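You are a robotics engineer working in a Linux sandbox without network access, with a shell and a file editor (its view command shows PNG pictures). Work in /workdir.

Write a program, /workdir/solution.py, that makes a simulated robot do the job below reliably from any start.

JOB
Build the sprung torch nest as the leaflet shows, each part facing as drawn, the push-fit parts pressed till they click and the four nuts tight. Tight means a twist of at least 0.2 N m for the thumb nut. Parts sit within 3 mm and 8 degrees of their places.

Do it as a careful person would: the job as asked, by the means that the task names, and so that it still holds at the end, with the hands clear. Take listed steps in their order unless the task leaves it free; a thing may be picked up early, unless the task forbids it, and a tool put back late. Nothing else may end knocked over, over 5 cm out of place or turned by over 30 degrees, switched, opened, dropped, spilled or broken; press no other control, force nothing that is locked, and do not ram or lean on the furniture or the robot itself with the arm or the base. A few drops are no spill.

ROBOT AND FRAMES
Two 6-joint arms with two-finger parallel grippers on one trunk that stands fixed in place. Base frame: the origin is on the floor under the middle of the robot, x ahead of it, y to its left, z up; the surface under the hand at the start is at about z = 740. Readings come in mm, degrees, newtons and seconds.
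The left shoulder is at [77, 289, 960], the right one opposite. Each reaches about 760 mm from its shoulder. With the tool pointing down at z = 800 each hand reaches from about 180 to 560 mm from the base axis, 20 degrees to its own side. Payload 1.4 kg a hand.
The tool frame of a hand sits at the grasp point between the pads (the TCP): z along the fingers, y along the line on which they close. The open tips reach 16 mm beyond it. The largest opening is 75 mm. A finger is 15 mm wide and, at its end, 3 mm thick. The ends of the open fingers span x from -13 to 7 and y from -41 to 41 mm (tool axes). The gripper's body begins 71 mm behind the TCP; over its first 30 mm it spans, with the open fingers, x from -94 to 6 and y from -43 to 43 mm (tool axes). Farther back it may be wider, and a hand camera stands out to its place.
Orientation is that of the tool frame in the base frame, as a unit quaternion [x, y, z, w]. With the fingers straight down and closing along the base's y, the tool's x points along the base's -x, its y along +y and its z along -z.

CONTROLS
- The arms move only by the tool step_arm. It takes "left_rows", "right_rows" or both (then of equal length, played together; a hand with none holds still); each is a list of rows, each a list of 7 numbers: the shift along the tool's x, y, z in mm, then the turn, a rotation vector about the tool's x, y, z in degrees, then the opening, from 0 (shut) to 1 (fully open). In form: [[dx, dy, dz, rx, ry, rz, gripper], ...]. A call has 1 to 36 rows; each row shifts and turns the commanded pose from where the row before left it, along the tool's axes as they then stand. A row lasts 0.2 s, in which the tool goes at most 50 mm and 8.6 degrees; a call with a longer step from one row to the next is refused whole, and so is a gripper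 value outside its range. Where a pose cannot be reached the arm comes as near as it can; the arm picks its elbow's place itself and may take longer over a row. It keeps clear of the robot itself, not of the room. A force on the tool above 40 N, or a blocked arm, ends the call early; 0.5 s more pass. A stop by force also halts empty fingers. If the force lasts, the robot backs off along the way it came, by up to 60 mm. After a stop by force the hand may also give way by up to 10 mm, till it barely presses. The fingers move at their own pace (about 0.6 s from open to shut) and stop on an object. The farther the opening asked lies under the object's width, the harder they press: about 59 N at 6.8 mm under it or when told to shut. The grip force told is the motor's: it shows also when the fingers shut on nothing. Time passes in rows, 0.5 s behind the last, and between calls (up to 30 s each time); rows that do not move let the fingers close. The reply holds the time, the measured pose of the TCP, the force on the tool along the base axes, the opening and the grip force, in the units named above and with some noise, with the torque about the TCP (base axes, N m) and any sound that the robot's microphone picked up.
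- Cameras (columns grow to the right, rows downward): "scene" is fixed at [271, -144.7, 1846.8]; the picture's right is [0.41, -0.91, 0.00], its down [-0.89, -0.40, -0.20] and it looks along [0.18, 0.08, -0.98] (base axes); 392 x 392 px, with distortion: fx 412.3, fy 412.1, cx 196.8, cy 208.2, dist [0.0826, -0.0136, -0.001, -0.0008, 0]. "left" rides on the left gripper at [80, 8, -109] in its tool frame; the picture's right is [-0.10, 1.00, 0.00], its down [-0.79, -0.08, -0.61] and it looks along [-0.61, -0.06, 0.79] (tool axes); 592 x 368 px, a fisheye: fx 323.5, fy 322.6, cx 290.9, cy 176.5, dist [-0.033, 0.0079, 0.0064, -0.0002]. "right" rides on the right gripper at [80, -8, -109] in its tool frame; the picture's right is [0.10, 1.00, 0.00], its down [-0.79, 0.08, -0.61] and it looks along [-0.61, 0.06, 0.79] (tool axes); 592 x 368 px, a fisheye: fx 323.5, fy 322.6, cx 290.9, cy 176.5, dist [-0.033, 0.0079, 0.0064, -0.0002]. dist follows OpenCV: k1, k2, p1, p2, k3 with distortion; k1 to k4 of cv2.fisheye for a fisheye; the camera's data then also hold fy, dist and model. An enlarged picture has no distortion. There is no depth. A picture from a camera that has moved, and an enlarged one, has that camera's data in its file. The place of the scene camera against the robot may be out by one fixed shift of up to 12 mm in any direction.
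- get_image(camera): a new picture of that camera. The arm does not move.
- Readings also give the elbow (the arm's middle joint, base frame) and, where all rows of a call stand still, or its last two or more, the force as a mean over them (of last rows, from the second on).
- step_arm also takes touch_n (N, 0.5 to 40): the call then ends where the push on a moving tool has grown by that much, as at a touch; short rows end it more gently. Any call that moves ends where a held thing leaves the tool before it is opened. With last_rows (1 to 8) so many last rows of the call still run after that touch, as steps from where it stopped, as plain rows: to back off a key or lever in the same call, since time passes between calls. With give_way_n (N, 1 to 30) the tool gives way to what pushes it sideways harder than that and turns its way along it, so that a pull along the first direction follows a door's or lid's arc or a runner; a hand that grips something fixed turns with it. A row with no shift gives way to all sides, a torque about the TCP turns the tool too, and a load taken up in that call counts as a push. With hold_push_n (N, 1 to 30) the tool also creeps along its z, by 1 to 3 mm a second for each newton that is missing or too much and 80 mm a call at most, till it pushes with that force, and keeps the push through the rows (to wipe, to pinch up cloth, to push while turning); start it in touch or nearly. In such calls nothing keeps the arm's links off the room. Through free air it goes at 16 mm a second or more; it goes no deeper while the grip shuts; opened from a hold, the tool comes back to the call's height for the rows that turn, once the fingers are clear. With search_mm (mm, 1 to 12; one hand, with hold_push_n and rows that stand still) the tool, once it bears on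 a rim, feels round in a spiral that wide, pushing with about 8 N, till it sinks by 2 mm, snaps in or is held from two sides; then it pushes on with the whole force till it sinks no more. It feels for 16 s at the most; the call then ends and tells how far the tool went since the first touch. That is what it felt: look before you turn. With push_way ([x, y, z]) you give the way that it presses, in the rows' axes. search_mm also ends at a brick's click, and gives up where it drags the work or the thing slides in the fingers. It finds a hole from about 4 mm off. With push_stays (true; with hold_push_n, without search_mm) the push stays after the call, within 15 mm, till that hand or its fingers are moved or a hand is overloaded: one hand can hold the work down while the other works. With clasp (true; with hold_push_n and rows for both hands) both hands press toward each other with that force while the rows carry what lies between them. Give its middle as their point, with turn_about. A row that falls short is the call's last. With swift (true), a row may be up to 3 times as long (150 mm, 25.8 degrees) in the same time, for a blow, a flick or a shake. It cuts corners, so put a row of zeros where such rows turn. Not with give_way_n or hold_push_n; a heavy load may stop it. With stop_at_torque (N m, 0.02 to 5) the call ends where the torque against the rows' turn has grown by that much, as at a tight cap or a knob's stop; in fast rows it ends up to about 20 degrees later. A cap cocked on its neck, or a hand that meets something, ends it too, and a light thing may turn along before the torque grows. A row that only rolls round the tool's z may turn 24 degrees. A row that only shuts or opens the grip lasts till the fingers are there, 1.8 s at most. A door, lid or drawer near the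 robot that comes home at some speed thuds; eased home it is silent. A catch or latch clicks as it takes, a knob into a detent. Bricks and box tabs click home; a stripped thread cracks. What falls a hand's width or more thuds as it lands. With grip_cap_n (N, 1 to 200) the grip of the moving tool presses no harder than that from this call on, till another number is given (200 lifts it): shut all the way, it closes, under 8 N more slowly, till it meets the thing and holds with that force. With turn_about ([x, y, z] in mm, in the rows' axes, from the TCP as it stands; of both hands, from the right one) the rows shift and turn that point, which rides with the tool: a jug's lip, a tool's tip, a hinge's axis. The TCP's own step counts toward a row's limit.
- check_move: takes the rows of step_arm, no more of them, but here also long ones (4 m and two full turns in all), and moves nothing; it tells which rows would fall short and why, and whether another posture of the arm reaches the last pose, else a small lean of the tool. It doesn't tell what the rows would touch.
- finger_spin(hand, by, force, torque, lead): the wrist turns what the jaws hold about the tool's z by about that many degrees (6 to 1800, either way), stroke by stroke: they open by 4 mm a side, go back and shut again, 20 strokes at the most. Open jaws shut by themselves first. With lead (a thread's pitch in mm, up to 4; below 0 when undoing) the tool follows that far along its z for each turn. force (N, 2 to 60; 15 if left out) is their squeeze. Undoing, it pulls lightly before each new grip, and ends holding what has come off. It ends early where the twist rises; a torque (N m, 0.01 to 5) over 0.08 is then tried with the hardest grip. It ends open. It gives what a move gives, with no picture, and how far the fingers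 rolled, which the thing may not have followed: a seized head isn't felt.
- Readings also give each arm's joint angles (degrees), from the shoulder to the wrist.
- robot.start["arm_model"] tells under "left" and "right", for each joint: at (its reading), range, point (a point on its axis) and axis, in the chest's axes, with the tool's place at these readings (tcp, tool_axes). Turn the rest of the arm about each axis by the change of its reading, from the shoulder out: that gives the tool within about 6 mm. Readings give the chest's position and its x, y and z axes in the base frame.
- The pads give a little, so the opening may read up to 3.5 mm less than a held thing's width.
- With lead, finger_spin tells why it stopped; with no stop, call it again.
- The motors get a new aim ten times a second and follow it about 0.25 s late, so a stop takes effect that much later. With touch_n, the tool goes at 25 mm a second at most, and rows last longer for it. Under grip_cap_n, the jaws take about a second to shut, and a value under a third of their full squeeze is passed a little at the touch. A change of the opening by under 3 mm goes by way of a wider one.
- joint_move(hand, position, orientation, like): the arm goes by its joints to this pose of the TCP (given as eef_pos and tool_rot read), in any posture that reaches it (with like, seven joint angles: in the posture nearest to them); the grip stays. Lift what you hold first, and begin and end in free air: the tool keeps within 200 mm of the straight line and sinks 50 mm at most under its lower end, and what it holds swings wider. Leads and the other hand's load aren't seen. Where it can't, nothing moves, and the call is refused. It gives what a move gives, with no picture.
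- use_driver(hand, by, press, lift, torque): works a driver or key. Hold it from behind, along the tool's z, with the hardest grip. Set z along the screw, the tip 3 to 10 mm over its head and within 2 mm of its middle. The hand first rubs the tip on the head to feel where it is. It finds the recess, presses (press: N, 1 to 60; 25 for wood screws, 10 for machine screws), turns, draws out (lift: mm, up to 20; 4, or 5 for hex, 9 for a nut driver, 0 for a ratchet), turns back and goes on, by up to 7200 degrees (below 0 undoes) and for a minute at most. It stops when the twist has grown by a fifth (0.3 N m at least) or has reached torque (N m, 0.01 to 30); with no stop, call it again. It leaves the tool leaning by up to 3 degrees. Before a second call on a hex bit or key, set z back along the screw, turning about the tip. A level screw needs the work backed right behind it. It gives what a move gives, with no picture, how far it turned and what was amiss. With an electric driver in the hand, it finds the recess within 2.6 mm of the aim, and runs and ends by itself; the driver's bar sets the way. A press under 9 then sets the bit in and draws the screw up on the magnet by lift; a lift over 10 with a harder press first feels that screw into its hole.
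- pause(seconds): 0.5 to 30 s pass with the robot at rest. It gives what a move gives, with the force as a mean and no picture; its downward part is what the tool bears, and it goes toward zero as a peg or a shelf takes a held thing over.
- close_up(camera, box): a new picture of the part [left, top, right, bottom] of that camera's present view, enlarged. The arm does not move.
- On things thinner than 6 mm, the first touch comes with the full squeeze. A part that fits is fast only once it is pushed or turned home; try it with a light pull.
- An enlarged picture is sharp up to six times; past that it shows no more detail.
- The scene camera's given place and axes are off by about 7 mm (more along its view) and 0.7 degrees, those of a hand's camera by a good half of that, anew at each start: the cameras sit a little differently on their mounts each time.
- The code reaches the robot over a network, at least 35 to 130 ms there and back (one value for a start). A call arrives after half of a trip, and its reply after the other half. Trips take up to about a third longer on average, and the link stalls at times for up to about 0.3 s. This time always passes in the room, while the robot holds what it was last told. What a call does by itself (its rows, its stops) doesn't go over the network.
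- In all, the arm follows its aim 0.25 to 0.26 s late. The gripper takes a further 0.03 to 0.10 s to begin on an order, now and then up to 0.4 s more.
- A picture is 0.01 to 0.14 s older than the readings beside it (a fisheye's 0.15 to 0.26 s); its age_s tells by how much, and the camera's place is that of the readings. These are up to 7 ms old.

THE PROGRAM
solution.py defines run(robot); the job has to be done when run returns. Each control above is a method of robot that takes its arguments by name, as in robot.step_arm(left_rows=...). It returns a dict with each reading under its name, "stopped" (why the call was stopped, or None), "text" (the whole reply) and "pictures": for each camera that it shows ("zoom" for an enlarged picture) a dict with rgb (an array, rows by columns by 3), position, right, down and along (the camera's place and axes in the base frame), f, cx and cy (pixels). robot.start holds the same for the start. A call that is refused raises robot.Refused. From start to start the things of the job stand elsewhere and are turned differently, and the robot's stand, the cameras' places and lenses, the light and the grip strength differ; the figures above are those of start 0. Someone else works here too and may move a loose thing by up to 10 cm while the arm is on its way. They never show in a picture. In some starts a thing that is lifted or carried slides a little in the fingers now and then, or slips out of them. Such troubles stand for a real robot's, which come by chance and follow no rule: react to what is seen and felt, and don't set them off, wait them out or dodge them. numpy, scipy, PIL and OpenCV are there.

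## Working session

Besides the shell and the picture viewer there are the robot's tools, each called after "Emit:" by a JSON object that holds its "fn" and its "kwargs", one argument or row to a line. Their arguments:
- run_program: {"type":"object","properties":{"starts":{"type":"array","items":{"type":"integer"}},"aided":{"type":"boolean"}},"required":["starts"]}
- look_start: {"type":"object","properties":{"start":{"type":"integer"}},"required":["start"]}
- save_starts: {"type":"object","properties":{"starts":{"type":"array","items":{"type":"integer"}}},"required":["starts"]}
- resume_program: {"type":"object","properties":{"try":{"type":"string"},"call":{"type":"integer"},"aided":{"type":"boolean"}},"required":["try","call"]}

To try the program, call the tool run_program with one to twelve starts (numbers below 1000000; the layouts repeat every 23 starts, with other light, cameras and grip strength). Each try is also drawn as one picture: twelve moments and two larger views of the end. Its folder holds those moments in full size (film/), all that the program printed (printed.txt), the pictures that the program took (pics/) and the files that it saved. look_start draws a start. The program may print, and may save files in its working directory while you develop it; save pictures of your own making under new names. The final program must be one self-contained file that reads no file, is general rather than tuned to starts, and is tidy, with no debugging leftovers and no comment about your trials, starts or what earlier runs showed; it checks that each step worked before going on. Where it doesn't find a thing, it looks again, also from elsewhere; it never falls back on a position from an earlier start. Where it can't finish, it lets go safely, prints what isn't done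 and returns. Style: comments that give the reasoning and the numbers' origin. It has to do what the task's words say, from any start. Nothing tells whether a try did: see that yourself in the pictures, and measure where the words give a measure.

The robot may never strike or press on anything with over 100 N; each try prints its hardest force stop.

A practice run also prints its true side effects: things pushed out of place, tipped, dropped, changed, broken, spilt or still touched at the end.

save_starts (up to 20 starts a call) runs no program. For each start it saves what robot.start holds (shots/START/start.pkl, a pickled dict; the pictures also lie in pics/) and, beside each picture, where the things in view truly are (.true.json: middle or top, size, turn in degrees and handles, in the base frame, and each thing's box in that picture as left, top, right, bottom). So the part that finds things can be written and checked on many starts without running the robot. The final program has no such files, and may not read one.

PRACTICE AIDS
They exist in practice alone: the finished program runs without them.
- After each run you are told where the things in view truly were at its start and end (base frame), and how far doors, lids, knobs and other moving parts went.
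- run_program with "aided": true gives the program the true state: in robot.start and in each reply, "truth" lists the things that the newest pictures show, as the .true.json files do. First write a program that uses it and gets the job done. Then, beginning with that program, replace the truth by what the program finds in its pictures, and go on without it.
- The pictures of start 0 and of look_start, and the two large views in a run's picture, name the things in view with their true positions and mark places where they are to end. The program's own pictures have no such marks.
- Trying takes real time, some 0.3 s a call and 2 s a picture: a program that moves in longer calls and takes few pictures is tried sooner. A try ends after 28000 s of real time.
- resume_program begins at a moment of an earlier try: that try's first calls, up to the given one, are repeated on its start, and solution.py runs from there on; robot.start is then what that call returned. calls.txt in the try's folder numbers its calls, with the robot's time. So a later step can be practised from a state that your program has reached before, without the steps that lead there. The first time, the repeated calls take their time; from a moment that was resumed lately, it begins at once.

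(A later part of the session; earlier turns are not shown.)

Emit:
{"fn": "resume_program", "kwargs": {
  "try": "044_start14",
  "call": 22,
  "aided": true
}}

```text
start 14: the program ran to its end; ended at 230 s after 83 calls; force stops 0; side effects: none; picture: runs/051_start14/film.png
truly, at the start (base frame, mm): nest base middle [550.0, -55.0, 779.0], turned -90.0 degrees; die spring middle [460.0, 139.0, 755.0], turned 97.0 degrees; die spring middle [434.0, 4.0, 755.0], turned 48.0 degrees; die spring middle [454.0, 265.0, 755.0], turned -81.0 degrees; die spring middle [488.0, 203.0, 755.0], turned 136.0 degrees; nest plate middle [664.0, 177.0, 751.0], turned -96.0 degrees; guide bush middle [675.0, -149.0, 748.0], turned 58.0 degrees; guide bush middle [689.0, -238.0, 748.0], turned -42.0 degrees; guide bush middle [475.0, -331.0, 748.0], turned -103.0 degrees; guide bush middle [418.0, -130.0, 748.0], turned -29.0 degrees; limit switch middle [703.0, -1.0, 755.0], turned -59.0 degrees; stop buffer middle [391.0, 213.0, 753.0], turned 155.0 degrees; stop buffer middle [547.0, 208.0, 753.0], turned -128.0 degrees; thumb nut middle [611.0, -294.0, 747.0], turned -112.0 degrees; thumb nut middle [487.0, -274.0, 747.0], turned 70.0 degrees; thumb nut middle [562.0, -286.0, 747.0], turned 163.0 degrees
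truly, at the end (base frame, mm): nest base middle [550.0, -55.0, 779.0], turned -90.0 degrees; die spring middle [460.0, 139.0, 755.0], turned 97.0 degrees; die spring middle [434.0, 4.0, 755.0], turned 48.0 degrees; die spring middle [454.0, 265.0, 755.0], turned -81.0 degrees; die spring middle [488.0, 203.0, 755.0], turned 136.0 degrees; nest plate middle [664.0, 177.0, 751.0], turned -96.0 degrees; guide bush middle [675.0, -149.0, 748.0], turned 58.0 degrees; guide bush middle [689.0, -238.0, 748.0], turned -42.0 degrees; guide bush middle [475.0, -331.0, 748.0], turned -103.0 degrees; guide bush middle [418.0, -130.0, 748.0], turned -29.0 degrees; limit switch middle [682.0, 38.0, 755.0], turned -57.0 degrees; stop buffer middle [391.0, 213.0, 753.0], turned 155.0 degrees; stop buffer middle [547.0, 208.0, 753.0], turned -128.0 degrees; thumb nut middle [611.0, -294.0, 747.0], turned -112.0 degrees; thumb nut middle [487.0, -274.0, 747.0], turned 70.0 degrees; thumb nut middle [562.0, -286.0, 747.0], turned 163.0 degrees
```

```bash
cd /workdir; cut -c1-200 $(ls -d runs/* | tail -1)/out.txt | grep -v "facing\|surprise" | head -60
```

```text
[0 0s r1 c2]   way limit switch [712.   0.] 12.1 0 limit switch 0
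[24 40s r7 c5] locate limit switch [0.53 0.65 0.54 0.55 0.85 0.88 0.45 0.46] [ 8.93 -3.34  1.17] z 1.2 yaw -63 lean 1.1
[24 40s r8 c6] drag limit switch left [-22.51  44.65  -0.  ] [-22.  89.  17.  18.  -3. -91.] tilt 60
[28 54s r17 c7] locate limit switch [0.76 0.76 0.76 0.82 0.59] [ 5.34 -7.6  -3.  ] z -1.8 yaw -61 lean 0.8
[31 59s r23 c8] locate limit switch [0.67 0.86 0.29] [16.57 -6.2  -2.34] z -4.2 yaw -59 lean 0.2
[33 67s r28 c8]   hooked [ -1.2  10.3 -20.    0.   -0.1   0.1] [-22.  92.  11.  21.  -3. -91.]
[38 80s r42 c11] locate limit switch [0.58 0.82 0.49 0.4  0.43 0.46 0.56 0.4 ] [  0.66 -14.29   1.45] z -2.7 yaw -59 lean 0.9
[38 80s r43 c13] drag limit switch left [-20.62  34.28  -0.  ] [-24.  88.  20.  17. -13. -97.] tilt 60
[41 93s r54 c14] locate limit switch [0.71 0.77 0.9 ] [ 2.9  -3.71  1.31] z -1.4 yaw -59 lean 0.6
[44 96s r58 c14] locate limit switch [0.96] [ 4.77 -2.43 -0.72] z -2.1 yaw -59 lean 0.3
[46 102s r63 c15]   hooked [-1.2  1.3 -2.4  0.5  0.2 -0. ] [-24.  93.  10.  22. -13. -97.]
[51 117s r79 c18] locate limit switch [0.59 0.87 0.47 0.34 0.5  0.39 0.39 0.44] [  1.   -13.32   0.81] z -1.3 yaw -60 lean 0.7
[51 117s r82 c20] leg limit switch left [ 325. -100.] (709,27) h-60 t56 q[-17  91 -14  45  33  28] (319,-84) h-70 t56 q[-51  39 115 -24  14  11]
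[53 126s r89 c22] locate limit switch [0.77 0.76 0.77 0.77 0.49] [ 1.32 -2.79  0.08] z -1.2 yaw -59 lean 0.3
[53 126s r90 c22] drag limit switch left [-17.95  30.05  -0.  ] [-23.  87.  17.  26. -12. -98.] tilt 55
[56 136s r98 c24] locate limit switch [0.67 0.84 0.68] [ 3.63 -1.01 -0.05] z -1.3 yaw -60 lean 0.8
[59 140s r103 c25] locate limit switch [0.8  0.91 0.81] [ 7.99 -3.37 -0.7 ] z -2.0 yaw -60 lean 0.4
[61 146s r108 c25]   hooked [-2.7  9.7 -6.6 -0.5 -0.1  0.1] [-23.  90.  12.  28. -12. -98.]
[66 159s r122 c28] locate limit switch [0.6  0.59 0.91 0.91 0.4  0.3  0.42 0.32] [ 10.58 -17.69   7.87] z 5.9 yaw -54 lean 0.6
[66 159s r123 c29] drag limit switch left [-20.51  28.36  -0.  ] [-23.  85.  23.  17. -12. -97.] tilt 60
[69 171s r132 c30] locate limit switch [0.68 0.79 0.8 ] [-6.38  0.7  -7.03] z -1.1 yaw -55 lean 0.8
[72 176s r137 c31] locate limit switch [0.75 0.75 0.87] [-1.75  0.03 -0.47] z -1.6 yaw -54 lean 0.5
[74 181s r141 c31]   hooked [ 1.   0.8 -0.2 -0.1  0.1  0.2] [-23.  83.  29.  12. -12. -97.]
[79 195s r157 c36] locate limit switch [0.85 0.44 0.38 0.44 0.42 0.5  0.33 0.43] [-1.95 -2.11 -0.06] z -1.7 yaw -57 lean 0.6
[79 195s r160 c39] leg limit switch left [325. -75.] (691,46) h-57 t54 q[-16  91  -3  47  31  27] (317,-61) h-60 t54 q[-52  35 121 -25   5   4]
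[81 205s r168 c39] locate limit switch [0.82] [ 1.55 -0.29  1.26] z -0.4 yaw -56 lean 0.2
[85 211s r174 c40] in hand limit switch 0.77 [ 4.7 -0.2 -0.7 -0.3  0.8 -0.3]
[85 211s r174 c40]   at grasp [ 0.5  2.2 -4.6  0.  -0.1  0.1] [ 2.24 -4.    2.37]
[88 214s r177 c40] in hand limit switch 0.75 [-0.   0.3 -0.5 -0.3  0.4 -0.2]
[88 214s r177 c40]   at grasp [ 6.4 -0.7  1.7 -0.2 -0.2 -0.1] [-0.68 -2.32 -6.16]
[91 216s r180 c40] in hand limit switch 0.77 [-0.3 -0.5  0.2 -0.3  0.3 -0.2]
[91 216s r180 c40]   at grasp [ 9.2 -1.7  2.2  0.  -0.3 -0.1] [-1.71 -3.54 -8.71]
[94 219s r184 c41] in hand limit switch 0.75 [ 0.8  0.9  0.4 -0.2 -0.3 -0.2]
[94 219s r184 c41]   at grasp [-2.3  1.6  0.3 -0.8 -2.   0.6] [1.77 1.94 2.  ]
[97 222s r188 c41] in hand limit switch 0.76 [-0.2 -0.2 -0.4 -0.2 -0.2 -0.3]
[97 222s r188 c41]   at grasp [-2.4  1.4  0.3 -0.6 -2.   0.7] [1.51 1.98 2.05]
[100 225s r191 c41] in hand limit switch 0.74 [-0.3 -0.3  0.2 -0.2 -0.1 -0.1]
[100 225s r191 c41]   at grasp [-2.3  1.1  0.5 -0.6 -1.8  0.7] [1.3  2.03 1.89]
[103 228s r195 c42] in hand limit switch 0.74 [-0.2 -0.1  0.  -0.2 -0.2 -0.2]
[103 228s r196 c42]   at grasp [-2.6  1.2  0.6 -0.6 -2.   0.7] [1.39 2.28 2.1 ]
Trouble with the limit switch: the fingers do not come to the limit switch
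Traceback (most recent call last):
  File "solution.py", line 5, in run
    try: job.install(SWITCH,SWITCH.seats[0])
         ~~~~~~~~~~~^^^^^^^^^^^^^^^^^^^^^^^^
  File "/workdir/dev/../src/80_work.py", line 414, in install
    self.carry(mover, None)
    ~~~~~~~~~~^^^^^^^^^^^^^
  File "/workdir/dev/../src/80_work.py", line 393, in carry
    self.pick(thing, leg)
    ~~~~~~~~~^^^^^^^^^^^^
  File "/workdir/dev/../src/80_work.py", line 255, in pick
    self.close_in(thing, leg)
    ~~~~~~~~~~~~~^^^^^^^^^^^^
  File "/workdir/dev/../src/80_work.py", line 251, in close_in
    raise Trouble(f"the fingers do not come to the {thing.kind.name}")
core.Trouble: the fingers do not come to the limit switch
[105 230s r198 c42] [('limit switch', [682.0, 38.0, 755.0], -57.0, 0)]
```

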